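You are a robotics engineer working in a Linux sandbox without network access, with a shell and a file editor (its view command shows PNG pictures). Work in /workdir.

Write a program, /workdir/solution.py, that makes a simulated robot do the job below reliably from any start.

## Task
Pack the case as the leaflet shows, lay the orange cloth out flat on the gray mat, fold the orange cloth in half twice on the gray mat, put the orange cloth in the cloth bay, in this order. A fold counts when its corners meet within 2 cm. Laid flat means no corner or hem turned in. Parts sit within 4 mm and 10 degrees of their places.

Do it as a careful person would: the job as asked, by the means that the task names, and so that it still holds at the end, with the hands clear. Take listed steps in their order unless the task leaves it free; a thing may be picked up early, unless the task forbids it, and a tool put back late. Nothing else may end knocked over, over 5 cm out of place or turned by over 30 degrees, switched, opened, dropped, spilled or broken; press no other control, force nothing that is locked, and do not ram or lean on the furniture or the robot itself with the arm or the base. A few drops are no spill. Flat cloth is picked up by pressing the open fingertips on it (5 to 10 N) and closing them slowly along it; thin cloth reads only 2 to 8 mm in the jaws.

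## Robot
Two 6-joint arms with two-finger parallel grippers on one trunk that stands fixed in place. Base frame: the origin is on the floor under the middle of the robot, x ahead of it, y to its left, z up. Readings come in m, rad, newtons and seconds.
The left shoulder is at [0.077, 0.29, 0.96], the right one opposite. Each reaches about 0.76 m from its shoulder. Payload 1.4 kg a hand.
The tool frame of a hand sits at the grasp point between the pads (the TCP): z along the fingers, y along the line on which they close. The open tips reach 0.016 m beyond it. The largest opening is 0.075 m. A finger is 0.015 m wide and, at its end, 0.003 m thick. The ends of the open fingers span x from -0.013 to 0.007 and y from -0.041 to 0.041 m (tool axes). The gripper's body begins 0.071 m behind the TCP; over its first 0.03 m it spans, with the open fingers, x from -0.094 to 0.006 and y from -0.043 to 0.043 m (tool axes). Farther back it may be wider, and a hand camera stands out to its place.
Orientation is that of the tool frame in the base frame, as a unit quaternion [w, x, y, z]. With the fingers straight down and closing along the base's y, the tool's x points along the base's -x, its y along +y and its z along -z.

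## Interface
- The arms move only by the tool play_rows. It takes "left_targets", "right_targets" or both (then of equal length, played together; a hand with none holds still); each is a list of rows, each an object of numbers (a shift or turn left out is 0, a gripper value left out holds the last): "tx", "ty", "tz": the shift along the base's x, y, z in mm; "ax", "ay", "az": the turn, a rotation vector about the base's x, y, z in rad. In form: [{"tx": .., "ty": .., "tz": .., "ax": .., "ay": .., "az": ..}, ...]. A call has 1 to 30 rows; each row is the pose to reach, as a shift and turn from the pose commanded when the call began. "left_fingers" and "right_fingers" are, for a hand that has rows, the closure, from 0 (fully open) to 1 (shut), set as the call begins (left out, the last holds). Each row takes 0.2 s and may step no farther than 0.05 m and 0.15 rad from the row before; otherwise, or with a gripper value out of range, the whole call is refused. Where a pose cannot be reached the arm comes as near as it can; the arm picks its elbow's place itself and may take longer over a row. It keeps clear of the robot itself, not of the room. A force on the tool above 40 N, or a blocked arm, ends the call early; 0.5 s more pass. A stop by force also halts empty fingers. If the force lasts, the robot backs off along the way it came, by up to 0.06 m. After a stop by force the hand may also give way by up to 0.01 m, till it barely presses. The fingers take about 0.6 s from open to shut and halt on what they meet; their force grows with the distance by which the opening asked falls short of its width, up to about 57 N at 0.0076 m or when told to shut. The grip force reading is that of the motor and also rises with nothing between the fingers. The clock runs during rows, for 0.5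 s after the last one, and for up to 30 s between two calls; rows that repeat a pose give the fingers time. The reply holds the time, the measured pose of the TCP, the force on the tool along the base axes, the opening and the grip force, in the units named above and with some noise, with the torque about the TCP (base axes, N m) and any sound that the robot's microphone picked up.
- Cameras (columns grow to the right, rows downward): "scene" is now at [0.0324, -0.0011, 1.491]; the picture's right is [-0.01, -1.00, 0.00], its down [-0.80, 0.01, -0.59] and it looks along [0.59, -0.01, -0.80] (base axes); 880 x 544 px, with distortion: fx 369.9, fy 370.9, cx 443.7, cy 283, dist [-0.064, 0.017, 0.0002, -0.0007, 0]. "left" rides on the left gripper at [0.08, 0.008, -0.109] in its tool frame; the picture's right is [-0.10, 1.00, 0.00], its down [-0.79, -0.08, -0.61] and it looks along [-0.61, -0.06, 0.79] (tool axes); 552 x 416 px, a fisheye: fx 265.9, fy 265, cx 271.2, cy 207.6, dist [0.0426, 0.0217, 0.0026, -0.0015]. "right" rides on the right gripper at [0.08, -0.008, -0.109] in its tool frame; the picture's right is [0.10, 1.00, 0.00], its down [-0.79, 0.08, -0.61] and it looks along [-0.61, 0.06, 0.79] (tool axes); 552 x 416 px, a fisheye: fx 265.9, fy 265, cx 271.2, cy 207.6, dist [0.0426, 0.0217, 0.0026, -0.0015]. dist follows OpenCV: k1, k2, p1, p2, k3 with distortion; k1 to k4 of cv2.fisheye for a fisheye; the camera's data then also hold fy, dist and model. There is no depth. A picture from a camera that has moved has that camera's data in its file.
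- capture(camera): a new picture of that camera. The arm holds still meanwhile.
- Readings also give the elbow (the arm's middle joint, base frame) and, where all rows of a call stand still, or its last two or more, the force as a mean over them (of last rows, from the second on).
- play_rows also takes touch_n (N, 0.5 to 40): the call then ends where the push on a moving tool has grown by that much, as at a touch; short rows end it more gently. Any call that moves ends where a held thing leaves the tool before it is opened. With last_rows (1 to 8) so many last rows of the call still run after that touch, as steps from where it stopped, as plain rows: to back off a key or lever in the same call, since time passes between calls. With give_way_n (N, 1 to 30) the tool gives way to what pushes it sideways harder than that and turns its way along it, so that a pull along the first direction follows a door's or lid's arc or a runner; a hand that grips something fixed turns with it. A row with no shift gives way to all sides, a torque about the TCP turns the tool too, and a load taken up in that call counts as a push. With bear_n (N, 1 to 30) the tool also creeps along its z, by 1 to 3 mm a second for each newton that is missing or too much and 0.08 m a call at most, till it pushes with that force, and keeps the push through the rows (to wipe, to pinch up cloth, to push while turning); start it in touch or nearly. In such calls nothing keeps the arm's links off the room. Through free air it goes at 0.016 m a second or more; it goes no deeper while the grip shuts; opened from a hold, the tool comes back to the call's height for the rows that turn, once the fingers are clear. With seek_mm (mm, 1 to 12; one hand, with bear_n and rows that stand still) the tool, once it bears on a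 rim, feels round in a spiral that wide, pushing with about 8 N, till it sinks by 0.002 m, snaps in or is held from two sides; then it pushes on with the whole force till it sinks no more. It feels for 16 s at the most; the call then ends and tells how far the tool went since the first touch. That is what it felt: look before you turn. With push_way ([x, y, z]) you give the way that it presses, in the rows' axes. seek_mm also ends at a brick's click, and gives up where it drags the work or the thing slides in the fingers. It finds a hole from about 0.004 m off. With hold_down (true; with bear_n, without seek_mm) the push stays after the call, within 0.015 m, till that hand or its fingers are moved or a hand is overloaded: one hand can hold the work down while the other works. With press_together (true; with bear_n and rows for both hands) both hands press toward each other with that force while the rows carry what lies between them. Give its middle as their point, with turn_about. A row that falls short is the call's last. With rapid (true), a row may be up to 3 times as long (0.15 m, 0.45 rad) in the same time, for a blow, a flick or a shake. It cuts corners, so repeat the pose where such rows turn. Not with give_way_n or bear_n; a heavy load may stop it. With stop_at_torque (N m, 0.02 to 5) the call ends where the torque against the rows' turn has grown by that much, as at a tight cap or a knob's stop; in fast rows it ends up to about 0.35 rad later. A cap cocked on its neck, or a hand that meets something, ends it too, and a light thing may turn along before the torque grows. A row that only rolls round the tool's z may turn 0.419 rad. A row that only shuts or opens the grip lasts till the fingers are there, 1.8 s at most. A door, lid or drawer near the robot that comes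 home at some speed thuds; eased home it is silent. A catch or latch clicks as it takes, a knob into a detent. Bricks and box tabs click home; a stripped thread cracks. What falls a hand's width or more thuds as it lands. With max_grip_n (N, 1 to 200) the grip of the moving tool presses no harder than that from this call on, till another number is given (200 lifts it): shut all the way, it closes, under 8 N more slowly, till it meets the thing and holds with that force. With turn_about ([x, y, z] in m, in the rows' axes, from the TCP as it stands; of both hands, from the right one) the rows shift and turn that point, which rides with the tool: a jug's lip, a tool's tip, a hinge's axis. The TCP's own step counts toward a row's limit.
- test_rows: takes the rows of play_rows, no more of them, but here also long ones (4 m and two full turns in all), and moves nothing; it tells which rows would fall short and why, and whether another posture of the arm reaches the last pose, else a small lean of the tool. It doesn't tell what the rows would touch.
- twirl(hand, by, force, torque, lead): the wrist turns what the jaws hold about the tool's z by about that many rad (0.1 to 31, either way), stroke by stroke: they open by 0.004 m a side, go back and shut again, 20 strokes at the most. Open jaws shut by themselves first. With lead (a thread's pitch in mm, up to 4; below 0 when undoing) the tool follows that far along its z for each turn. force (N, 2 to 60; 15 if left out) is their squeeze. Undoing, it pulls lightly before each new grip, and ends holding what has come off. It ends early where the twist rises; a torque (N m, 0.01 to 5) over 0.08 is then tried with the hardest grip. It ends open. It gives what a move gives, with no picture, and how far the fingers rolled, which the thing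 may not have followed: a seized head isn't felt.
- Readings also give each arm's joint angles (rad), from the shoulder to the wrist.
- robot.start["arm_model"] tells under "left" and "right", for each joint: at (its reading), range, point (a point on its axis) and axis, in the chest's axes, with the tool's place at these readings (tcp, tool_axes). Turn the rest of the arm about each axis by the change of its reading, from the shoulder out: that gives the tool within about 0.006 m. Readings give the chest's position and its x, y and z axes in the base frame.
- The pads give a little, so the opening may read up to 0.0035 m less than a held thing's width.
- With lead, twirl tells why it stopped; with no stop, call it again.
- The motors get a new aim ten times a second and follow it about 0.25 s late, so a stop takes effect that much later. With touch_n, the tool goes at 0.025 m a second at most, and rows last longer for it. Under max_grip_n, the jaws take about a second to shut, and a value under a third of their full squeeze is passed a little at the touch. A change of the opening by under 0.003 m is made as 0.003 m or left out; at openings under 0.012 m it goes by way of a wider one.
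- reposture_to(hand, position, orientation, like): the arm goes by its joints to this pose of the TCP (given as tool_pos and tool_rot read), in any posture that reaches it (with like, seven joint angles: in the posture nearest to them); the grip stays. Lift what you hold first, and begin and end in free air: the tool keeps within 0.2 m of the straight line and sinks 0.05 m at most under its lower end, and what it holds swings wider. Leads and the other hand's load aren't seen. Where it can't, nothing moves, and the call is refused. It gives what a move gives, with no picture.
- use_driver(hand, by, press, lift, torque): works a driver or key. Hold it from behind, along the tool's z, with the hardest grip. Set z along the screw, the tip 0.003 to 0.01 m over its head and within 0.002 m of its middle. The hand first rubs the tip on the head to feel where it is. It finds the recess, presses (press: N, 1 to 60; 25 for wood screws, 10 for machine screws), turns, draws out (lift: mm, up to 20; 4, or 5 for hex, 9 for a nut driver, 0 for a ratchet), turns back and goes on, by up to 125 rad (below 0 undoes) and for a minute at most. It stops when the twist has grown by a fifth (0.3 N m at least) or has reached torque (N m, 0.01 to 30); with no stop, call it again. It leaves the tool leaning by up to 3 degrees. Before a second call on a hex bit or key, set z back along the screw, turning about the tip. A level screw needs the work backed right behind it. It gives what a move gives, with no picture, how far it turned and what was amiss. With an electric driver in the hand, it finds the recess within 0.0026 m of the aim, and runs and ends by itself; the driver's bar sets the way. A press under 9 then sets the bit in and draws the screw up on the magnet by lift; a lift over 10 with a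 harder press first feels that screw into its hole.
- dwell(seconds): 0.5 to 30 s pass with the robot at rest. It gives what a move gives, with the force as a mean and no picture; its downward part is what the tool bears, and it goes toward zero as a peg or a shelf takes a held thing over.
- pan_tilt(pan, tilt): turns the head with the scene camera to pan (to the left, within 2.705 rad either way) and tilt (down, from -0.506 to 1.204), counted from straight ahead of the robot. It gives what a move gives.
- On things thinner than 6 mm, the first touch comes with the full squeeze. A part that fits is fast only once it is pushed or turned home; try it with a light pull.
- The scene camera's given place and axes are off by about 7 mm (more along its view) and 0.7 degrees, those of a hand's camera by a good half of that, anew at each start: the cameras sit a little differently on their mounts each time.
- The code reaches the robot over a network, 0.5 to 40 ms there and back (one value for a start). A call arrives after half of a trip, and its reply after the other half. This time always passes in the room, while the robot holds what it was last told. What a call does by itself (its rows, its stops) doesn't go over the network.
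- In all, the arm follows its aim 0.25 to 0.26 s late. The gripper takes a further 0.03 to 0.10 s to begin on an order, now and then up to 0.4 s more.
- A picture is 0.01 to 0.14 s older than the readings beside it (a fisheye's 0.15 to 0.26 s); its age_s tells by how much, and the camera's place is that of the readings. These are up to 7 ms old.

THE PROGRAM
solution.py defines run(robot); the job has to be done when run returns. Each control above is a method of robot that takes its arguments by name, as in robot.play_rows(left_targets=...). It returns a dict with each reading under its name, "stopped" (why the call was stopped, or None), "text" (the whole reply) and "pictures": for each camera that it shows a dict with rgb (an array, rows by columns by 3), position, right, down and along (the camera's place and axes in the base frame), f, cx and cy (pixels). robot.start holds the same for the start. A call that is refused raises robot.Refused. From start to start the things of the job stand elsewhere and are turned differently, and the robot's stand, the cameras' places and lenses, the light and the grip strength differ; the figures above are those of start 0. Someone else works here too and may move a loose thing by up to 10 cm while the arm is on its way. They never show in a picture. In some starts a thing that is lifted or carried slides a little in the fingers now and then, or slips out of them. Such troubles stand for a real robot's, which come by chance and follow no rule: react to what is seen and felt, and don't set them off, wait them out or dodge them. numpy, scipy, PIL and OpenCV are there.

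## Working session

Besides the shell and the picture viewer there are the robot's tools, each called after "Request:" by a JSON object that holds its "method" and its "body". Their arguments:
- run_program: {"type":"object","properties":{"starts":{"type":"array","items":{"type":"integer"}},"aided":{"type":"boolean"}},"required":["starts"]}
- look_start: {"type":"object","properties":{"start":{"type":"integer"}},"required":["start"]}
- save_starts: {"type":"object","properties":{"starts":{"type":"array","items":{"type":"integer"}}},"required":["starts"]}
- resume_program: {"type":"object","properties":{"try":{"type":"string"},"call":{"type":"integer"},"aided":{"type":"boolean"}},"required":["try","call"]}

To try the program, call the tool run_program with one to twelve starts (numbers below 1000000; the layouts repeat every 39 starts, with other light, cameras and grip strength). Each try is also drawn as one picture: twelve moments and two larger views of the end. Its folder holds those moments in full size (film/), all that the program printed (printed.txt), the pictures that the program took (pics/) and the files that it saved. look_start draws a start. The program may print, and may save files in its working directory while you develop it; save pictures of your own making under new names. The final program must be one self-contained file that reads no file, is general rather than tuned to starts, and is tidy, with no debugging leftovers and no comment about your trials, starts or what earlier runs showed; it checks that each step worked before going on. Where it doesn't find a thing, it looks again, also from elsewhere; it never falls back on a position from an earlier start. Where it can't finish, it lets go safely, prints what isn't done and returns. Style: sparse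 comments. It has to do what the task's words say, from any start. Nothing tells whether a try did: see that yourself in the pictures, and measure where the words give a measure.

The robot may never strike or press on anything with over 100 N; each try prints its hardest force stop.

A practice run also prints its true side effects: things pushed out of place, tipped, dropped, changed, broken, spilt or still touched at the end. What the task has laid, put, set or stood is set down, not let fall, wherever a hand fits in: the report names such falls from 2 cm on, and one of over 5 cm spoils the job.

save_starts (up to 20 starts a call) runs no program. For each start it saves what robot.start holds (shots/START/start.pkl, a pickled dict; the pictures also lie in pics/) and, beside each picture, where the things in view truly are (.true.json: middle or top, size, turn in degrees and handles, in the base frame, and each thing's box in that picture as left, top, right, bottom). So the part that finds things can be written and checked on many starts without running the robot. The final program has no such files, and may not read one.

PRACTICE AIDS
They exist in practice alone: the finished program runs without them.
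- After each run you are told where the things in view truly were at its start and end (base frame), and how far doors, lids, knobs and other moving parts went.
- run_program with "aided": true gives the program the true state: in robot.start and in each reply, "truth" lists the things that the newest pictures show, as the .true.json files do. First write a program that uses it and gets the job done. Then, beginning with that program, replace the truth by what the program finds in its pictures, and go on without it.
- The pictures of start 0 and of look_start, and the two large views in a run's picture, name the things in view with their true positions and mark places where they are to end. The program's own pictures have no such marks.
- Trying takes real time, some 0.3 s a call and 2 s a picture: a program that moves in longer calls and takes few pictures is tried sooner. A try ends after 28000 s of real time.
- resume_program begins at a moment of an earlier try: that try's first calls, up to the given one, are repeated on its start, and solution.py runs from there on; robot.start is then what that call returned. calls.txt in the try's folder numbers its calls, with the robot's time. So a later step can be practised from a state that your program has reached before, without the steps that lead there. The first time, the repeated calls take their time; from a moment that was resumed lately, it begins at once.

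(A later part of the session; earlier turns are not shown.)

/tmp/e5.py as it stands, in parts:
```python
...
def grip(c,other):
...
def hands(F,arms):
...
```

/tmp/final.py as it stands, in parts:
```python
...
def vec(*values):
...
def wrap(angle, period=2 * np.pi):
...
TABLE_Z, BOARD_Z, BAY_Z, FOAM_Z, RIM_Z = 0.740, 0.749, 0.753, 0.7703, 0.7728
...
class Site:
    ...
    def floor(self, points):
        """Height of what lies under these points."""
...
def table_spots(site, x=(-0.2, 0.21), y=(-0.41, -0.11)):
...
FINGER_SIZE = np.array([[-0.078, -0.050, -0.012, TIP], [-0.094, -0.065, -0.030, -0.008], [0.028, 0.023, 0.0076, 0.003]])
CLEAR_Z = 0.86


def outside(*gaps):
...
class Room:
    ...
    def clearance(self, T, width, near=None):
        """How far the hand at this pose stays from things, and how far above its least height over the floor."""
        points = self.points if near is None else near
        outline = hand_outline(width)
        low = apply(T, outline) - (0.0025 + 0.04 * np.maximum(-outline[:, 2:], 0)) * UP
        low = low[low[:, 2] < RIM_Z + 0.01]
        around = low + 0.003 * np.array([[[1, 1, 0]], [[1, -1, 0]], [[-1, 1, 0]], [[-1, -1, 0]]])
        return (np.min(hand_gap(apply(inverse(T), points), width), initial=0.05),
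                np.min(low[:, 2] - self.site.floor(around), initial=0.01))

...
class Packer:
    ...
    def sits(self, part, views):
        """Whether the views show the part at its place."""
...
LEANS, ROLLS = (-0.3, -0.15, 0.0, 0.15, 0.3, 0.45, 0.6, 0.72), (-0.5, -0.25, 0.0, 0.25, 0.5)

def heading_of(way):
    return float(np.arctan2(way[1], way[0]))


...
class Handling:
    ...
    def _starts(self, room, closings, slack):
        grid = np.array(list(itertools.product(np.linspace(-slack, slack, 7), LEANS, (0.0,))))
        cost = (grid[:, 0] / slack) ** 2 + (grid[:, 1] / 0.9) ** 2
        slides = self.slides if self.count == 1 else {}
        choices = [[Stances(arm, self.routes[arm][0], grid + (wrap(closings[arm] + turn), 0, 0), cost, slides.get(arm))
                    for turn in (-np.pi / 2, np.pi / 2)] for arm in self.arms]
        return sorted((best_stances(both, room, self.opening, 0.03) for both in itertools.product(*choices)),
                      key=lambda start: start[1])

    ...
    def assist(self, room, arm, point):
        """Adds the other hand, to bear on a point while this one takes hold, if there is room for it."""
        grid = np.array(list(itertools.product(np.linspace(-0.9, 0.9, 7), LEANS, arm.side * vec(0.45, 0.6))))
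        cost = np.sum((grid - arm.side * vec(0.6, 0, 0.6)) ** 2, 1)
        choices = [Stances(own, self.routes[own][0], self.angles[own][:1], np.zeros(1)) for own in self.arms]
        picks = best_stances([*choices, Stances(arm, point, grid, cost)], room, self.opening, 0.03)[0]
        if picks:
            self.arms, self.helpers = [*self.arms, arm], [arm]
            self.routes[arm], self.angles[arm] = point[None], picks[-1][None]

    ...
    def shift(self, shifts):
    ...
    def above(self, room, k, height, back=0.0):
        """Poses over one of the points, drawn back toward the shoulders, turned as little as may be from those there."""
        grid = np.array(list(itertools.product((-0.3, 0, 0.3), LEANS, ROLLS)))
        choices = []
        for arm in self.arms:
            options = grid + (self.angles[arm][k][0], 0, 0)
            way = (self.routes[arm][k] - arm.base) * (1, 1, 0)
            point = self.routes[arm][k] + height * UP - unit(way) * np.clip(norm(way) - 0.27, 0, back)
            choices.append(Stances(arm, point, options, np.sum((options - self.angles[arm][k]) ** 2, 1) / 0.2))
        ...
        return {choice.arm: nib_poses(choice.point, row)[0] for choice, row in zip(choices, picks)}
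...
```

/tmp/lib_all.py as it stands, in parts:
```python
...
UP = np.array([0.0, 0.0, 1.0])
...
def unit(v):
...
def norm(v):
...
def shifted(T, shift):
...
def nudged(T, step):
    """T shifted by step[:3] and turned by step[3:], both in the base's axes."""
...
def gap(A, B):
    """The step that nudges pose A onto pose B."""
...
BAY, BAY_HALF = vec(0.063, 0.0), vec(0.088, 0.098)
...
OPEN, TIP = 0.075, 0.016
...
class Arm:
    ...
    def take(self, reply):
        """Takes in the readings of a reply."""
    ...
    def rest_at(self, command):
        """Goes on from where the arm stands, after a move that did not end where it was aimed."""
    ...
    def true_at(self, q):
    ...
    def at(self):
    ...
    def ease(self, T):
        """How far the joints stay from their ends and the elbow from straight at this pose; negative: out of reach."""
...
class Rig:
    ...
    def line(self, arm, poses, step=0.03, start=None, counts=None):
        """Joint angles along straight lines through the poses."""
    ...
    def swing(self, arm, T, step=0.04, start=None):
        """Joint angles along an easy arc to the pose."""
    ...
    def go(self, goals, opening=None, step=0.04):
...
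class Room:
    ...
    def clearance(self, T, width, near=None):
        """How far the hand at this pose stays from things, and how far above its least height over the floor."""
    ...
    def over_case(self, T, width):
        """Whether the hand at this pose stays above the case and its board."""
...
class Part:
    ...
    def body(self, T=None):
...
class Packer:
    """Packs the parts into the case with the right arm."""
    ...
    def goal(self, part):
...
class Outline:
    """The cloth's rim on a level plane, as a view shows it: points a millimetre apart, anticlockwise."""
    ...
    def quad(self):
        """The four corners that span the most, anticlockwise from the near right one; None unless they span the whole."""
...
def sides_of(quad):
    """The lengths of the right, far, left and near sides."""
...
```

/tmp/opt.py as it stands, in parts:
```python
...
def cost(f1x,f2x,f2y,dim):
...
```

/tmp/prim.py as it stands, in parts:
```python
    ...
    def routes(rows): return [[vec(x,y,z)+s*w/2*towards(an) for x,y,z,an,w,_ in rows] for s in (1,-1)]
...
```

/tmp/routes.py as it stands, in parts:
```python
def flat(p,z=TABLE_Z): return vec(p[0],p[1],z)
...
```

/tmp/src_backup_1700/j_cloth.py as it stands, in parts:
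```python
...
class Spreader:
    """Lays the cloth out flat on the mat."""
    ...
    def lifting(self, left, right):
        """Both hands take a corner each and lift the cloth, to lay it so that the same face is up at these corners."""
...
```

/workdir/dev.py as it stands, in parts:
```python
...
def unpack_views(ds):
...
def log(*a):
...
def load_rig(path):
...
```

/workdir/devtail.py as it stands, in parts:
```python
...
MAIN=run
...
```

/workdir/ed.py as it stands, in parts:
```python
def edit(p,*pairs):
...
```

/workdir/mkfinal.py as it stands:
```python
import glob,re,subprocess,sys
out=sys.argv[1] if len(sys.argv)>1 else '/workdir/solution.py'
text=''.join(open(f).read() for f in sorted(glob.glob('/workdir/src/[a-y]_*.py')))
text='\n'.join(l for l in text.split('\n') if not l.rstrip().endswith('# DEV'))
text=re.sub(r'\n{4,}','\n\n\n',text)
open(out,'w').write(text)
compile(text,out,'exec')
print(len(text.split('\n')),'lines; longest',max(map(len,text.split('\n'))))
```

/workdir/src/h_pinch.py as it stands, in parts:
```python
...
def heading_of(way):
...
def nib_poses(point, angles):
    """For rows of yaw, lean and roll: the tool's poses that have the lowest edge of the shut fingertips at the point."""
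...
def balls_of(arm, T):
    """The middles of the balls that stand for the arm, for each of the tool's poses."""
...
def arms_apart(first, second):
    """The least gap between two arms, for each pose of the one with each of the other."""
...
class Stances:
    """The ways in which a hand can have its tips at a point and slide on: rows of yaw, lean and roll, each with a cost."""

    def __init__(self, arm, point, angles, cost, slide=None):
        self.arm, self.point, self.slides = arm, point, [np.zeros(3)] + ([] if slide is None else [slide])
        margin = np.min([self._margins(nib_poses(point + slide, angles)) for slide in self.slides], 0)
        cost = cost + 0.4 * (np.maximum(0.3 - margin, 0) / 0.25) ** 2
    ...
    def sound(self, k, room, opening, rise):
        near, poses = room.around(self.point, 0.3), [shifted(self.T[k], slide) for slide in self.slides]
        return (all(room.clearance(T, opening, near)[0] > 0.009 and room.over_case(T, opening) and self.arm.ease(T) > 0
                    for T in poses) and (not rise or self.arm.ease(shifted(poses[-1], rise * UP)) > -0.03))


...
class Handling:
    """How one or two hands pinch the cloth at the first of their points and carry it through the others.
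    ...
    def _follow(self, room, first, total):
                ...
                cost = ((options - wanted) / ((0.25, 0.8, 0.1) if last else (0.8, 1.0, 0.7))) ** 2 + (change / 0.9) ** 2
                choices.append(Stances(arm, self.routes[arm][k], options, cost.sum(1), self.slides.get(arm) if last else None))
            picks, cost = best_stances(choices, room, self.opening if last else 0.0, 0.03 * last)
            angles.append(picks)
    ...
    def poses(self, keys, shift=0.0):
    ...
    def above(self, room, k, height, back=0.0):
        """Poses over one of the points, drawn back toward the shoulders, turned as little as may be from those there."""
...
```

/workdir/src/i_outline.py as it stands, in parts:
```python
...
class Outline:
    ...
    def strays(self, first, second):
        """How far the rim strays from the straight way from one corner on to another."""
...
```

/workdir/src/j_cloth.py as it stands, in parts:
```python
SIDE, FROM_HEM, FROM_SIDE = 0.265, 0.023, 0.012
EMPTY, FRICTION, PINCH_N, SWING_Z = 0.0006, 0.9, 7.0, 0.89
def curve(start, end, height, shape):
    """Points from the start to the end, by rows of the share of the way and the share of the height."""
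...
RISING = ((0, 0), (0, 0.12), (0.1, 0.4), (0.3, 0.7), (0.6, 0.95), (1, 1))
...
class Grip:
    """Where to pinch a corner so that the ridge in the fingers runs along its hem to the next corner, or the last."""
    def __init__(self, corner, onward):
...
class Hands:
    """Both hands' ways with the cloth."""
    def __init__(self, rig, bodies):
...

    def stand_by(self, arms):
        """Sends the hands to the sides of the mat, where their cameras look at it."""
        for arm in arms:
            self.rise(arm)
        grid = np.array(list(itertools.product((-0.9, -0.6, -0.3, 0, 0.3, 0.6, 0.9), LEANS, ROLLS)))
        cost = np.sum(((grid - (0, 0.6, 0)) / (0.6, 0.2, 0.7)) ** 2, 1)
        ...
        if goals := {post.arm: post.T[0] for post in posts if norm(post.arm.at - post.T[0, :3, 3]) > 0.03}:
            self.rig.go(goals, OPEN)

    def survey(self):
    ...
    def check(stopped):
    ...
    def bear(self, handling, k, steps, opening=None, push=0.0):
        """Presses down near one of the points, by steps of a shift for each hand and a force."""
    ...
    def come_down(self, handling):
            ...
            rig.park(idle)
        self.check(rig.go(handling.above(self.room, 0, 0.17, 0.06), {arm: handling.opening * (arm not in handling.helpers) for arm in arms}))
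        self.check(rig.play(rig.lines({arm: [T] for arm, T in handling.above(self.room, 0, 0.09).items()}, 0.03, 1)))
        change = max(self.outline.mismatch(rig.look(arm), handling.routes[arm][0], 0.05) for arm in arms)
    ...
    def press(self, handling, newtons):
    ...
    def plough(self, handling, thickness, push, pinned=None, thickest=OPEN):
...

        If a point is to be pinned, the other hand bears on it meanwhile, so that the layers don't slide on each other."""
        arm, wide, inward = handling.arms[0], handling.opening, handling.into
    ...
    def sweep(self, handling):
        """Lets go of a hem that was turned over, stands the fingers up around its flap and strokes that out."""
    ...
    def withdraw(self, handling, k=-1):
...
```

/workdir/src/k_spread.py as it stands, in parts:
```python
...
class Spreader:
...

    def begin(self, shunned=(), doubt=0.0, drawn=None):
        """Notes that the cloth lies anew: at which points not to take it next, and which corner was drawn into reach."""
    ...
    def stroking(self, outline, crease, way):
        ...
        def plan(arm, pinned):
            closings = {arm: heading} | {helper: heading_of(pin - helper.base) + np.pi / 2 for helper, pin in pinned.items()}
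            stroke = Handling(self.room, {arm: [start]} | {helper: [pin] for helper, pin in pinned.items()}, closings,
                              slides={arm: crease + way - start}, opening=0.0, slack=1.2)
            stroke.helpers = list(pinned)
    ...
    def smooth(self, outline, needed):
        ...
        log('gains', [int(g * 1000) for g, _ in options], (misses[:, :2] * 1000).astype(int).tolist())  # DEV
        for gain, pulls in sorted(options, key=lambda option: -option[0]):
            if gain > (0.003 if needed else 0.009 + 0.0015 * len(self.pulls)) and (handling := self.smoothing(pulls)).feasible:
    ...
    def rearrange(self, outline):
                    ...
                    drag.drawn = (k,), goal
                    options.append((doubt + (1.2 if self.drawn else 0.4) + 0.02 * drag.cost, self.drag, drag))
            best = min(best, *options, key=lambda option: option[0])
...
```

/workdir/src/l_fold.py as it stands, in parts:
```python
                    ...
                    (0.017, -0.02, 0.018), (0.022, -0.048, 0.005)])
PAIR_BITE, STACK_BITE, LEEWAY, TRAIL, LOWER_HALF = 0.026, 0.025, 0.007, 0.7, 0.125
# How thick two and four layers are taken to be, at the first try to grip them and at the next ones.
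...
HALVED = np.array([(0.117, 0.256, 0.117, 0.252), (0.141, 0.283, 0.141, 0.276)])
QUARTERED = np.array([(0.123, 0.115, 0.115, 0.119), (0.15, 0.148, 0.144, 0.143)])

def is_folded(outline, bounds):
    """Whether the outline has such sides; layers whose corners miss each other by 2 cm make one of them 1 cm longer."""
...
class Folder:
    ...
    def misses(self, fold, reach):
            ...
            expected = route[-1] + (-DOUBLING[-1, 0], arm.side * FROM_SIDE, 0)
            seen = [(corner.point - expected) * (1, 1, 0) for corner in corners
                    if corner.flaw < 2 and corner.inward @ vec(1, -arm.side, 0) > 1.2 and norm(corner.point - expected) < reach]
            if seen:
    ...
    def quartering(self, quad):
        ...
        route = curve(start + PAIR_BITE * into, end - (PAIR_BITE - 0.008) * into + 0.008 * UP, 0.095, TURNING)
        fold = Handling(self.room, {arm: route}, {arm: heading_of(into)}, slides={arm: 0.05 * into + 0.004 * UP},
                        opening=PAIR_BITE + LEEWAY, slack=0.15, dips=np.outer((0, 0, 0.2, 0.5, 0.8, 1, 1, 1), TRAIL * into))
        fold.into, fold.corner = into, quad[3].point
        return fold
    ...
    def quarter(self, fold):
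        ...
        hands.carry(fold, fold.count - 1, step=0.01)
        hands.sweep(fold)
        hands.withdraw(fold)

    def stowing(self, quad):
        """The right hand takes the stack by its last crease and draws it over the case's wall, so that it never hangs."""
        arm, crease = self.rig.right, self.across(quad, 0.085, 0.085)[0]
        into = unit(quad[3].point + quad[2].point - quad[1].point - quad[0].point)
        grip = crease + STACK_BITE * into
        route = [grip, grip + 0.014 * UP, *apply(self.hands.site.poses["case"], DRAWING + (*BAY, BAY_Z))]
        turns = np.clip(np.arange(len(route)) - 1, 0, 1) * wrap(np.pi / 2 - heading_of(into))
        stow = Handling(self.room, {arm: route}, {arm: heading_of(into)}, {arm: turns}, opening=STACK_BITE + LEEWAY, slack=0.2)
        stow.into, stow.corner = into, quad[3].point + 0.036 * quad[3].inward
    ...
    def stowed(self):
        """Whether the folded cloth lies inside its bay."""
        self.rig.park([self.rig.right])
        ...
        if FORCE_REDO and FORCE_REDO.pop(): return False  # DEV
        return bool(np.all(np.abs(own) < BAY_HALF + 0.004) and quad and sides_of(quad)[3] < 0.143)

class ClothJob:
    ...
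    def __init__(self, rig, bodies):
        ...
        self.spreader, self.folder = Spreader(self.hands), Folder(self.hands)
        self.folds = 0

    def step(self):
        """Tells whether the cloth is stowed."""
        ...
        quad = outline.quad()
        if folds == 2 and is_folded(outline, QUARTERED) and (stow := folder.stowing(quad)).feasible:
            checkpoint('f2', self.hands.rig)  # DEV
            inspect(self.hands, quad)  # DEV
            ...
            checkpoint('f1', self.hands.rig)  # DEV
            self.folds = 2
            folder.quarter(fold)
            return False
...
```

```bash
cd /workdir; cat ed.py; cat > e_tmp.py <<'EOF'
from ed import *
edit('l_fold.py',
("PAIR_BITE, STACK_BITE, LEEWAY, TRAIL, LOWER_HALF = 0.026,","PAIR_BITE, STACK_BITE, LEEWAY, TRAIL, LOWER_HALF = 0.036,"),
("QUARTERED = np.array([(0.123, 0.115, 0.115, 0.119), (0.15, 0.148, 0.144, 0.143)])","QUARTERED = np.array([(0.123, 0.112, 0.108, 0.117), (0.15, 0.146, 0.146, 0.143)])"),
("""        return bool(np.all(np.abs(own) < BAY_HALF + 0.004) and quad and sides_of(quad)[3] < 0.143)""",
"""        inside = np.all((own > -BAY_HALF - 0.004) & (own < BAY_HALF + (0.012, 0.004)))
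        return bool(inside and quad and sides_of(quad)[3] < 0.143)"""),
('''"""Whether the folded cloth lies inside its bay."""''','''"""Whether the folded cloth lies inside its bay; its upper layers seem to reach farther from the camera."""'''),
("""        hands.sweep(fold)
        hands.withdraw(fold)
""","""        hands.sweep(fold)
        hands.withdraw(fold)

    def pat(self, quad):
        \"\"\"Presses the stack's open corner flat.\"\"\"
        arm, point = self.rig.left, quad[3].point + 0.026 * quad[3].inward
        pat = Handling(self.room, {arm: [point]}, {arm: heading_of(quad[3].inward) + np.pi / 2}, opening=0.02, slack=0.8)
        if pat.feasible:
            self.hands.press(pat, PINCH_N)
            self.hands.withdraw(pat)
"""),
("""        if folds == 2 and is_folded(outline, QUARTERED) and (stow := folder.stowing(quad)).feasible:
""","""        if folds == 2 and quad and not self.patted and outline.area < 0.3 * SIDE ** 2:
            self.patted = True
            folder.pat(quad)
            return False
        if folds == 2 and is_folded(outline, QUARTERED) and (stow := folder.stowing(quad)).feasible:
"""),
("""            self.folds = 2
""","""            self.folds, self.patted = 2, False
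"""),
("""        self.folds = 0

    def step""","""        self.folds, self.patted = 0, False

    def step"""),
)
edit('h_pinch.py',
("""    def __init__(self, arm, point, angles, cost, slide=None):
        self.arm, self.point, self.slides = arm, point, [np.zeros(3)] + ([] if slide is None else [slide])
""","""    def __init__(self, arm, point, angles, cost, slide=None, coming=None):
        self.arm, self.point, self.coming = arm, point, coming
        self.slides = [np.zeros(3)] + ([] if slide is None else [slide])
"""),
("""        return (all(room.clearance(T, opening, near)[0] > 0.009 and room.over_case(T, opening) and self.arm.ease(T) > 0
                    for T in poses) and (not rise or self.arm.ease(shifted(poses[-1], rise * UP)) > -0.03))
""","""        passed = () if self.coming is None else (nudged(self.coming, gap(self.coming, poses[0]) * s) for s in (0.33, 0.67))
        return (all(room.clearance(T, opening, near)[0] > 0.009 and room.over_case(T, opening) and self.arm.ease(T) > 0
                    for T in poses) and all(room.clearance(T, 0.0, near)[0] > 0.006 for T in passed)
                and (not rise or self.arm.ease(shifted(poses[-1], rise * UP)) > -0.03))
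"""),
("""                choices.append(Stances(arm, self.routes[arm][k], options, cost.sum(1), self.slides.get(arm) if last else None))
""","""                choices.append(Stances(arm, self.routes[arm][k], options, cost.sum(1), self.slides.get(arm) if last else None,
                                       nib_poses(self.routes[arm][k - 1], before)[0]))
"""),
)
edit('j_cloth.py',
("""    def stand_by(self, arms):
""","""    def swing(self, goals, opening):
        \"\"\"Swings the hands to poses: together, or in the order that keeps the arms farther apart.\"\"\"
        order = [list(goals)]
        if len(goals) == 2:
            paths = [[arm.aimed, *self.rig.swing(arm, goals[arm])] for arm in self.arms]
            apart = arms_apart(*(balls_of(arm, np.array([arm.true_at(q) for q in path])) for arm, path in zip(self.arms, paths)))
            rows = np.minimum(np.arange(max(apart.shape))[:, None], np.array(apart.shape) - 1)
            least = (apart[tuple(rows[1:].T)].min(), min(apart[1:, 0].min(), apart[-1].min()),
                     min(apart[0, 1:].min(), apart[:, -1].min()))
            log('   swing', np.array(least))  # DEV
            if least[0] < 0.02:
                order = (order, [[arm] for arm in self.arms], [[arm] for arm in self.arms[::-1]])[np.argmax(least)]
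        return next(filter(None, (self.rig.go({arm: goals[arm] for arm in arms}, opening) for arms in order)), None)

    def stand_by(self, arms):
"""),
("            self.rig.go(goals, OPEN)\n","            self.swing(goals, OPEN)\n"),
("""        self.check(rig.go(handling.above(self.room, 0, 0.17, 0.06), {arm: handling.opening * (arm not in handling.helpers) for arm in arms}))
""","""        openings = {arm: handling.opening * (arm not in handling.helpers) for arm in arms}
        self.check(self.swing(handling.above(self.room, 0, 0.17, 0.06), openings))
"""),
)
EOF
python3 e_tmp.py
cat > /tmp/sw.py <<'EOF'
from dev import *
import pickle
for run,calls in (('053_start11',(30,33,58,61)),('053_start32',(72,))):
    start,rec=pickle.load(open('runs/%s/rec.pkl'%run,'rb'))
    S=int(run.split('start')[1])
    rig,_,_=load_rig('runs/008_start%d/cp_cal.pkl'%S)
    P=Packer(rig); H=Hands(rig,[p.body(P.goal(p))[::3] for p in P.parts])
    rig.go=lambda goals,o=None: print('  go',[a.name for a in goals])
    H.rise=lambda arm:None
    for c in calls:
        r=rec[c-1][2]
        if 'left_tool_pos' not in r: r=rec[c-2][2]
        for a in H.arms: a.take(r); a.rest_at(a.read)
        print(run,c,[a.at.round(2) for a in H.arms]); t=time.time(); H.stand_by(H.arms); print(time.time()-t)
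EOF
L=1 timeout 300 ./py.sh /tmp/sw.py 2>&1 | tail -30
```

```text
def edit(p,*pairs):
    p='/workdir/src/'+p; s=open(p).read()
    for a,b in pairs:
        assert a in s,(p,a[:60]); s=s.replace(a,b,1)
    open(p,'w').write(s)
def between(p,a,b,new):
    p='/workdir/src/'+p; s=open(p).read(); i=s.index(a); j=s.index(b,i) if b else len(s); open(p,'w').write(s[:i]+new+s[j:])
053_start11 30 [array([0.37, 0.06, 0.91]), array([0.28, 0.07, 0.91])]
   swing [-0.0188 -0.0127 -0.0367]
  go ['left']
  go ['right']
0.09551429748535156
053_start11 33 [array([0.4 , 0.03, 0.95]), array([0.31, 0.04, 0.94])]
   swing [-0.0126 -0.016  -0.0253]
  go ['left', 'right']
0.08715152740478516
053_start11 58 [array([0.37, 0.05, 0.91]), array([0.27, 0.06, 0.92])]
   swing [-0.0288 -0.0264 -0.0313]
  go ['left']
  go ['right']
0.0948946475982666
053_start11 61 [array([0.41, 0.02, 0.95]), array([0.3 , 0.03, 0.94])]
   swing [-0.0157 -0.0226 -0.0265]
  go ['left', 'right']
0.0868980884552002
053_start32 72 [array([0.35, 0.34, 1.01]), array([ 0.34, -0.24,  1.01])]
0.009905815124511719
```

```bash
cd /workdir; cat > e_tmp.py <<'EOF'
from ed import *
between('j_cloth.py',"    def swing(self, goals, opening):","    def stand_by(self, arms):",'''    def passing(self, goals):
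        """In which order both hands had best swing to these poses, and how far apart the arms stay then."""
        paths = {arm: [arm.aimed, *self.rig.swing(arm, goals[arm])] for arm in self.arms}
        apart = arms_apart(*(balls_of(arm, np.array([arm.true_at(q) for q in path])) for arm, path in paths.items()))
        rows = np.minimum(np.arange(1, max(apart.shape))[:, None], np.array(apart.shape) - 1)
        left, right = self.arms
        options = [([(left, right)], apart[tuple(rows.T)].min()),
                   ([(left,), (right,)], min(apart[1:, 0].min(), apart[-1].min())),
                   ([(right,), (left,)], min(apart[0, 1:].min(), apart[:, -1].min()))]
        log('   passing', np.array([o[1] for o in options]))  # DEV
        return max(options, key=lambda option: min(option[1], 0.02))

    def swing(self, goals, opening):
        """Swings the hands to poses; hands that would meet on the way first draw apart."""
        for _ in range(3):
            order, room = self.passing(goals) if len(goals) == 2 else ([goals], np.inf)
            between = (self.rig.left.at - self.rig.right.at) * (1, 1, 0)
            if room > 0.008 or norm(between) > 0.25:
                break
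            for arm in self.arms:
                with contextlib.suppress(Unfinished):
                    self.rig.move(arm, [shifted(arm.T, 0.03 * arm.side * unit(between) + 0.01 * UP)], rest=1)
        return next(filter(None, (self.rig.go({arm: goals[arm] for arm in arms}, opening) for arms in order)), None)

''')
EOF
python3 e_tmp.py
cat > /tmp/sw.py <<'EOF'
from dev import *
import pickle
for run,calls in (('053_start11',(30,33,58,61)),):
    start,rec=pickle.load(open('runs/%s/rec.pkl'%run,'rb'))
    S=int(run.split('start')[1])
    rig,_,_=load_rig('runs/008_start%d/cp_cal.pkl'%S)
    P=Packer(rig); H=Hands(rig,[p.body(P.goal(p))[::3] for p in P.parts])
    rig.go=lambda goals,o=None: print('  go',[a.name for a in goals])
    def move(arm,poses,**k):
        q=rig.line(arm,poses)[-1]; arm.q=arm.aimed=q; print('  moved',arm.name,arm.at.round(2))
    rig.move=move
    H.rise=lambda arm:None
    for c in calls:
        r=rec[c-1][2]
        if 'left_tool_pos' not in r: r=rec[c-2][2]
        for a in H.arms: a.take(r); a.rest_at(a.read)
        print(run,c,[a.at.round(2) for a in H.arms]); t=time.time(); H.stand_by(H.arms); print(time.time()-t)
# does the midpoint check change the plan of call 8?
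start,rec=pickle.load(open('runs/053_start11/rec.pkl','rb'))
V=pickle.load(open('runs/053_start11/views.pkl','rb'))
o=Outline(unpack_views([V[6]])[0],rig.site); sp=Spreader(H)
g=Grip(o.corners[3],True),Grip(o.corners[0],False)
t=time.time()
for gg in (g,g[::-1]):
    l=sp.lifting(*gg,False); print(l.cost,time.time()-t)
    if l.feasible: print(l.angles[rig.right].round(2))
EOF
L=1 timeout 300 ./py.sh /tmp/sw.py 2>&1 | tail -60
```

```text
053_start11 30 [array([0.37, 0.06, 0.91]), array([0.28, 0.07, 0.91])]
   passing [-0.0188 -0.0127 -0.0367]
  moved left [0.4  0.05 0.92]
  moved right [0.25 0.07 0.92]
   passing [-0.0003  0.0215 -0.031 ]
  go ['left']
  go ['right']
0.2220621109008789
053_start11 33 [array([0.4 , 0.03, 0.95]), array([0.31, 0.04, 0.94])]
   passing [-0.0122 -0.0163 -0.0254]
  moved left [0.43 0.03 0.96]
  moved right [0.28 0.05 0.95]
   passing [-0.0106  0.004  -0.0213]
  moved left [0.46 0.02 0.97]
  moved right [0.25 0.05 0.96]
   passing [0.0347 0.0549 0.0127]
  go ['left', 'right']
0.32016825675964355
053_start11 58 [array([0.37, 0.05, 0.91]), array([0.27, 0.06, 0.92])]
   passing [-0.0285 -0.0279 -0.0327]
  moved left [0.4  0.05 0.92]
  moved right [0.24 0.06 0.93]
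   passing [-0.0083  0.0143 -0.0171]
  go ['left']
  go ['right']
0.2094414234161377
053_start11 61 [array([0.41, 0.02, 0.95]), array([0.3 , 0.03, 0.94])]
   passing [-0.0161 -0.0239 -0.0274]
  moved left [0.44 0.02 0.96]
  moved right [0.27 0.04 0.95]
   passing [-0.0092  0.0074 -0.0205]
  moved left [0.47 0.01 0.97]
  moved right [0.24 0.04 0.96]
   passing [0.0383 0.0604 0.0156]
  go ['left', 'right']
0.3265225887298584
2.525193988373559 1.4691143035888672
[[ 0.16  0.    0.  ]
 [ 0.16  0.    0.  ]
 [-0.12  0.   -0.25]
 [-0.58 -0.15 -0.25]
 [-1.1  -0.3  -0.25]
 [-1.3  -0.3  -0.25]
 [-1.3  -0.3   0.  ]
 [-1.27 -0.3   0.  ]]
inf 3.5965778827667236
```

```bash
cd /workdir; head -24 src/a_geom.py; python3 mkfinal.py /tmp/final.py; python3 -m pyflakes /tmp/final.py 2>&1 | head; awk 'length>122 {print FILENAME":"FNR": "$0}' src/*.py | grep -v "# DEV"
```

```text
"""Packs the tape care case, then spreads, folds and stows the orange cloth."""
import contextlib
import copy
import itertools
import re

import cv2
import numpy as np
from scipy import ndimage, optimize, stats
from scipy.spatial.transform import Rotation

UP = np.array([0.0, 0.0, 1.0])
DOWN = np.diag([-1.0, 1.0, -1.0])
HANDS = ("left", "right")


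def vec(*values):
    return np.array(values, float)


def unit(v):
    v = np.asarray(v, float)
    return v / (np.linalg.norm(v, axis=-1, keepdims=True) + 1e-12)

2862 lines; longest 132
python3.13: No module named pyflakes
src/f_plan.py:60:         points = apply(T, hand_outline(width)) + 0.005 * np.array([[[1, 1, 0]], [[1, -1, 0]], [[-1, 1, 0]], [[-1, -1, 0]]])
src/g_pack.py:102:                              (wide, np.vstack([table_spots(self.site), table_spots(self.site, (-0.2, 0.16), (-0.11, 0.5))]))):
src/g_pack.py:397:         missing = [part for part in topmost if not self.sits(part, [self.hiding(view, part, part.body()) for view in views])]
src/g_pack.py:418:             self.rig.move(self.arm, [shifted(self.arm.T, (self.site.floor(body) - body[:, 2]).max() * UP)], 0.008, free=False)
src/h_pinch.py:53:     """The ways in which a hand can have its tips at a point and slide on: rows of yaw, lean and roll, each with a cost."""
src/h_pinch.py:71:         passed = () if self.coming is None else (nudged(self.coming, gap(self.coming, poses[0]) * s) for s in (0.33, 0.67))
src/h_pinch.py:138:                 options = np.array(list(itertools.product(before[0] + steps[np.abs(steps) < 1.1], LEANS, wanted[2] + self.rolls)))
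src/h_pinch.py:141:                 choices.append(Stances(arm, self.routes[arm][k], options, cost.sum(1), self.slides.get(arm) if last else None,
src/i_outline.py:110:         """Where a cloth that lies open has a corner turned in: the middle of each crease, with the hems that point beyond it."""
src/i_outline.py:135:         strays = {k: self.strays(quad[k], quad[k - 3]) for k in range(4) if quad and abs(sides_of(quad)[k] - SIDE) < SLACK}
src/j_cloth.py:116:             rows = [(nudged(T, share * gap(T, on)), unit(gap(T, on)[:3])) for T, on, count in zip(poses, poses[1:], counts)
src/j_cloth.py:159:         """Takes up all the layers at a side: the outer finger, skimming the mat, closes on the inner one at the first point.
src/j_cloth.py:217:             self.bear(handling, k, [({arm: shift * share for arm, shift in shifts.items()}, newtons)], handling.opening * share)
src/k_spread.py:43:         """Both hands take a corner each and lift the cloth, to lay it with the same face up at these corners or turned over."""
src/k_spread.py:53:                            0.4 * start + 0.6 * end + beside + 0.12 * UP, way[-1] + beside + (0, 0.01 * arm.side, 0) - 0.015 * ahead]
src/k_spread.py:55:         handling = Handling(self.room, routes, {arm: heading_of(grip.into) for arm, grip in grips.items()}, turns, slack=0.3)
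src/k_spread.py:91:         self.begin([route[-1] + 0.06 * lift.ahead * lift.over for route in down.routes.values()], 4.0 if lift.over else 1.0)
src/k_spread.py:98:         route = [*curve(vec(*point[:2], self.hands.site.floor(point)), start, 0.28, RISING), *curve(start, end, 0.28, TRAILING)[3:]]
src/k_spread.py:103:         """Shakes the cloth up, or brings it back to the mat: by the first of these corners in reach, else by its middle."""
src/k_spread.py:123:             closings = {arm: heading} | {helper: heading_of(pin - helper.base) + np.pi / 2 for helper, pin in pinned.items()}
src/k_spread.py:186:             if gain > (0.003 if needed else 0.009 + 0.0015 * len(self.pulls)) and (handling := self.smoothing(pulls)).feasible:
src/k_spread.py:206:                    - (4 if self.drawn and any(norm(pair[k].point - self.drawn[1]) < 0.05 for k in self.drawn[0]) else 0), *pair)
src/k_spread.py:214:         A corner or hem that stays turned in after that lies underneath with a set crease; turning the cloth over brings it up."""
src/k_spread.py:232:                 goal = vec(np.clip(left[0] + 0.06, 0.3, 0.43), max(min(left[1] - 0.22, 0.02), self.hands.mat[1] - 0.16), TABLE_Z)
src/l_fold.py:40:             turns[arm] = np.minimum(np.arange(len(routes[arm])) / 4, 1) * wrap(-arm.side * np.pi / 2 - heading_of(grip.along))
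src/l_fold.py:51:                     if corner.flaw < 2 and corner.inward @ vec(1, -arm.side, 0) > 1.2 and norm(corner.point - expected) < reach]
src/l_fold.py:92:                         opening=PAIR_BITE + LEEWAY, slack=0.15, dips=np.outer((0, 0, 0.2, 0.5, 0.8, 1, 1, 1), TRAIL * into))
src/l_fold.py:145:         stow = Handling(self.room, {arm: route}, {arm: heading_of(into)}, {arm: turns}, opening=STACK_BITE + LEEWAY, slack=0.2)
```

```bash
cd /workdir; grep -n "optimize\.\|stats\.\|\.squeeze" src/*.py | grep -v "# DEV"; sed -n 98,104p src/g_pack.py; sed -n 394,399p src/g_pack.py; sed -n 412,420p src/g_pack.py
```

```text
src/c_arm.py:62:        self.squeeze = reply[self.name + "_gripper_force"]
        """Finds the parts whose places are not known: beside the case first, then all over the table."""
        near = [(0.06, -0.21, 0.5), (-0.02, -0.25, -0.9), (-0.04, -0.26, 1.2), (-0.06, -0.17, -1.4)]
        wide = [(0.0, -0.02, 0.0), (-0.02, 0.05, 1.0), (0.05, -0.3, -1.4), (0.04, -0.12, 1.4)]
        for stops, spots in (([], table_spots(self.site)), (near, table_spots(self.site)),
                             (wide, np.vstack([table_spots(self.site), table_spots(self.site, (-0.2, 0.16), (-0.11, 0.5))]))):
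            if stops or views:
                views = (list(views or []) if stops is not near else []) + self.tour(stops)
        """Looks the packed case over; returns the parts that are missing in it and turn up elsewhere."""
        views = self.tour([(-0.04, -0.09, -0.7), (-0.04, 0.07, 0.7)])
        topmost = {tuple(part.place[:2, 3]): part for part in self.parts}.values()
        missing = [part for part in topmost if not self.sits(part, [self.hiding(view, part, part.body()) for view in views])]
        log('missing', [part.name for part in missing])  # DEV
        for part in missing:
            self.pack(part)

    def give_up(self):
        """Sets down what the hand still holds, right where it is."""
        if self.load is not None:
            body = apply(self.arm.T, self.load)
            self.rig.move(self.arm, [shifted(self.arm.T, (self.site.floor(body) - body[:, 2]).max() * UP)], 0.008, free=False)
            self.let_go(self.parts[0], OPEN)
```

```bash
cd /workdir; cat > e_tmp.py <<'EOF'
from ed import *
edit('a_geom.py',("from scipy import ndimage, optimize, stats","from scipy import ndimage"))
edit('c_arm.py',('self.squeeze = reply[self.name + "_gripper_force"]','self.squeeze = reply[self.name + "_gripper_force"]  # DEV'))
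edit('f_plan.py',
("CLEAR_Z = 0.86\n","CLEAR_Z = 0.86\nDIAGONALS = np.array([[[1, 1, 0]], [[1, -1, 0]], [[-1, 1, 0]], [[-1, -1, 0]]])\n"),
("""        around = low + 0.003 * np.array([[[1, 1, 0]], [[1, -1, 0]], [[-1, 1, 0]], [[-1, -1, 0]]])
""",""),
("self.site.floor(around), initial","self.site.floor(low + 0.003 * DIAGONALS), initial"),
("0.005 * np.array([[[1, 1, 0]], [[1, -1, 0]], [[-1, 1, 0]], [[-1, -1, 0]]])","0.005 * DIAGONALS"))
edit('g_pack.py',
("""        for stops, spots in (([], table_spots(self.site)), (near, table_spots(self.site)),
                             (wide, np.vstack([table_spots(self.site), table_spots(self.site, (-0.2, 0.16), (-0.11, 0.5))]))):
""","""        beside, beyond = table_spots(self.site), table_spots(self.site, (-0.2, 0.16), (-0.11, 0.5))
        for stops, spots in (([], beside), (near, beside), (wide, np.vstack([beside, beyond]))):
"""),
("        missing = [part for part in topmost if not self.sits(","        missing = [part for part in topmost\n                   if not self.sits("),
("""            self.rig.move(self.arm, [shifted(self.arm.T, (self.site.floor(body) - body[:, 2]).max() * UP)], 0.008, free=False)
""","""            down = (self.site.floor(body) - body[:, 2]).max() * UP
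            self.rig.move(self.arm, [shifted(self.arm.T, down)], 0.008, free=False)
"""))
edit('h_pinch.py',
('"""The ways in which a hand can have its tips at a point and slide on: rows of yaw, lean and roll, each with a cost."""','"""How a hand can come to have its tips at a point and slide on: rows of yaw, lean and roll, each with a cost."""'),
("passed = () if self.coming is None else (nudged(self.coming, gap(self.coming, poses[0]) * s) for s in (0.33, 0.67))","passed = (nudged(T, gap(T, poses[0]) * share) for T in self.coming for share in (0.33, 0.67))"),
("coming=None","coming=()"),
("""                options = np.array(list(itertools.product(before[0] + steps[np.abs(steps) < 1.1], LEANS, wanted[2] + self.rolls)))
""","""                options = combined(before[0] + steps[np.abs(steps) < 1.1], LEANS, wanted[2] + self.rolls)
"""),
("""                choices.append(Stances(arm, self.routes[arm][k], options, cost.sum(1), self.slides.get(arm) if last else None,
                                       nib_poses(self.routes[arm][k - 1], before)[0]))
""","""                choices.append(Stances(arm, self.routes[arm][k], options, cost.sum(1),
                                       self.slides.get(arm) if last else None, nib_poses(self.routes[arm][k - 1], before)))
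"""),
("np.array(list(itertools.product(np.linspace(-slack, slack, 7), LEANS, (0.0,))))","combined(np.linspace(-slack, slack, 7), LEANS, (0.0,))"),
("np.array(list(itertools.product(np.linspace(-0.9, 0.9, 7), LEANS, arm.side * vec(0.45, 0.6))))","combined(np.linspace(-0.9, 0.9, 7), LEANS, arm.side * vec(0.45, 0.6))"),
("np.array(list(itertools.product((-0.3, 0, 0.3), LEANS, ROLLS)))","combined((-0.3, 0, 0.3), LEANS, ROLLS)"),
("def heading_of(way):","def combined(*values):\n    return np.array(list(itertools.product(*values)))\n\n\ndef heading_of(way):"),
)
edit('i_outline.py',
('"""Where a cloth that lies open has a corner turned in: the middle of each crease, with the hems that point beyond it."""','"""Where an open cloth has a corner turned in: the middle of each crease, with the hems that point beyond it."""'),
("        strays = {k: self.strays(quad[k], quad[k - 3]) for k in range(4) if quad","        strays = {k: self.strays(quad[k], quad[k - 3]) for k in range(4)\n                  if quad"))
edit('j_cloth.py',
("np.array(list(itertools.product((-0.9, -0.6, -0.3, 0, 0.3, 0.6, 0.9), LEANS, ROLLS)))","combined((-0.9, -0.6, -0.3, 0, 0.3, 0.6, 0.9), LEANS, ROLLS)"),
("""            rows = [(nudged(T, share * gap(T, on)), unit(gap(T, on)[:3])) for T, on, count in zip(poses, poses[1:], counts)
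                    for share""","""            rows = [(nudged(T, share * gap(T, on)), unit(gap(T, on)[:3]))
                    for T, on, count in zip(poses, poses[1:], counts) for share"""),
("Takes up all the layers at a side: the outer finger, skimming the mat, closes on the inner one at the first point.","Takes up all layers at a side: the outer finger, skimming the mat, closes on the inner one at the first point."),
("If a point is to be pinned, the other hand bears on it meanwhile, so that the layers don't slide on each other.","If a point is to be pinned, the other hand bears on it meanwhile, so that the layers don't shift."),
("""            self.bear(handling, k, [({arm: shift * share for arm, shift in shifts.items()}, newtons)], handling.opening * share)
""","""            step = {arm: shift * share for arm, shift in shifts.items()}
            self.bear(handling, k, [(step, newtons)], handling.opening * share)
"""))
edit('k_spread.py',
('"""Both hands take a corner each and lift the cloth, to lay it with the same face up at these corners or turned over."""','"""Both hands take a corner each and lift the cloth, to lay it with the same face up or turned over."""'),
("""                           0.4 * start + 0.6 * end + beside + 0.12 * UP, way[-1] + beside + (0, 0.01 * arm.side, 0) - 0.015 * ahead]
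""","""                           0.4 * start + 0.6 * end + beside + 0.12 * UP,
                           way[-1] + beside + (0, 0.01 * arm.side, 0) - 0.015 * ahead]
"""),
("""        handling = Handling(self.room, routes, {arm: heading_of(grip.into) for arm, grip in grips.items()}, turns, slack=0.3)
""","""        closings = {arm: heading_of(grip.into) for arm, grip in grips.items()}
        handling = Handling(self.room, routes, closings, turns, slack=0.3)
"""),
("""        self.begin([route[-1] + 0.06 * lift.ahead * lift.over for route in down.routes.values()], 4.0 if lift.over else 1.0)
""","""        held = [route[-1] + 0.06 * lift.ahead * lift.over for route in down.routes.values()]
        self.begin(held, 4.0 if lift.over else 1.0)
"""),
("        route = [*curve(vec(*point[:2], self.hands.site.floor(point)), start, 0.28, RISING), *curve(","        route = [*curve(vec(*point[:2], self.hands.site.floor(point)), start, 0.28, RISING),\n                 *curve("),
('"""Shakes the cloth up, or brings it back to the mat: by the first of these corners in reach, else by its middle."""','"""Shakes the cloth up or brings it back to the mat: by the first of these corners in reach, or by its middle."""'),
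("            closings = {arm: heading} | {helper: heading_of(pin - helper.base) + np.pi / 2 for helper, pin in pinned.items()}","            closings = {helper: heading_of(pin - helper.base) + np.pi / 2 for helper, pin in pinned.items()}"),
("{helper: [pin] for helper, pin in pinned.items()}, closings,\n                              slides=","{helper: [pin] for helper, pin in pinned.items()},\n                              {arm: heading} | closings, slides="),
("""            if gain > (0.003 if needed else 0.009 + 0.0015 * len(self.pulls)) and (handling""","""            if gain > worth and (handling"""),
("""        for gain, pulls in sorted(options""","""        worth = 0.003 if needed else 0.009 + 0.0015 * len(self.pulls)
        for gain, pulls in sorted(options"""),
("""                   - (4 if self.drawn and any(norm(pair[k].point - self.drawn[1]) < 0.05 for k in self.drawn[0]) else 0), *pair)
""","""                   - 4 * any(norm(pair[k].point - self.drawn[1]) < 0.05 for k in self.drawn[0]), *pair)
"""),
("drawn=None):","drawn=((), None)):"),
("(1.2 if self.drawn else 0.4)","(1.2 if self.drawn[0] else 0.4)"),
("A corner or hem that stays turned in after that lies underneath with a set crease; turning the cloth over brings it up.","What stays turned in after that lies underneath with a set crease; turning the cloth over brings it up."),
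("""                goal = vec(np.clip(left[0] + 0.06, 0.3, 0.43), max(min(left[1] - 0.22, 0.02), self.hands.mat[1] - 0.16), TABLE_Z)
""","""                aside = max(min(left[1] - 0.22, 0.02), self.hands.mat[1] - 0.16)
                goal = vec(np.clip(left[0] + 0.06, 0.3, 0.43), aside, TABLE_Z)
"""))
edit('l_fold.py',
("""            turns[arm] = np.minimum(np.arange(len(routes[arm])) / 4, 1) * wrap(-arm.side * np.pi / 2 - heading_of(grip.along))
""","""            shares = np.minimum(np.arange(len(routes[arm])) / 4, 1)
            turns[arm] = shares * wrap(-arm.side * np.pi / 2 - heading_of(grip.along))
"""),
("""            seen = [(corner.point - expected) * (1, 1, 0) for corner in corners
                    if corner.flaw < 2 and corner.inward""","""            seen = [(corner.point - expected) * (1, 1, 0) for corner in corners if corner.flaw < 2
                    and corner.inward"""),
("""        fold = Handling(self.room, {arm: route}, {arm: heading_of(into)}, slides={arm: 0.05 * into + 0.004 * UP},
                        opening=PAIR_BITE + LEEWAY, slack=0.15, dips=np.outer((0, 0, 0.2, 0.5, 0.8, 1, 1, 1), TRAIL * into))
""","""        dips = np.outer((0, 0, 0.2, 0.5, 0.8, 1, 1, 1), TRAIL * into)
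        fold = Handling(self.room, {arm: route}, {arm: heading_of(into)}, slides={arm: 0.05 * into + 0.004 * UP},
                        opening=PAIR_BITE + LEEWAY, slack=0.15, dips=dips)
"""),
("{arm: turns}, opening=STACK_BITE + LEEWAY, slack=0.2)","{arm: turns},\n                        opening=STACK_BITE + LEEWAY, slack=0.2)"))
EOF
python3 e_tmp.py; python3 mkfinal.py /tmp/final.py; awk 'length>122 {print FILENAME":"FNR": "$0}' src/*.py | grep -v "# DEV"; L=1 timeout 300 ./py.sh /tmp/sw.py 2>&1 | tail -12
cat > /tmp/full.py <<'EOF'
PICS=('shut',)
LIMIT=750
def experiment(robot):
    MAIN(robot); log('END')
EOF
./mk.sh /tmp/full.py
```

```text
2878 lines; longest 123
src/h_pinch.py:146:                                        self.slides.get(arm) if last else None, nib_poses(self.routes[arm][k - 1], before)))
  go ['left', 'right']
0.39815592765808105
2.525193988373559 1.7296123504638672
[[ 0.16  0.    0.  ]
 [ 0.16  0.    0.  ]
 [-0.12  0.   -0.25]
 [-0.58 -0.15 -0.25]
 [-1.1  -0.3  -0.25]
 [-1.3  -0.3  -0.25]
 [-1.3  -0.3   0.  ]
 [-1.27 -0.3   0.  ]]
inf 3.5384140014648438
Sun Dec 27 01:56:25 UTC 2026
```

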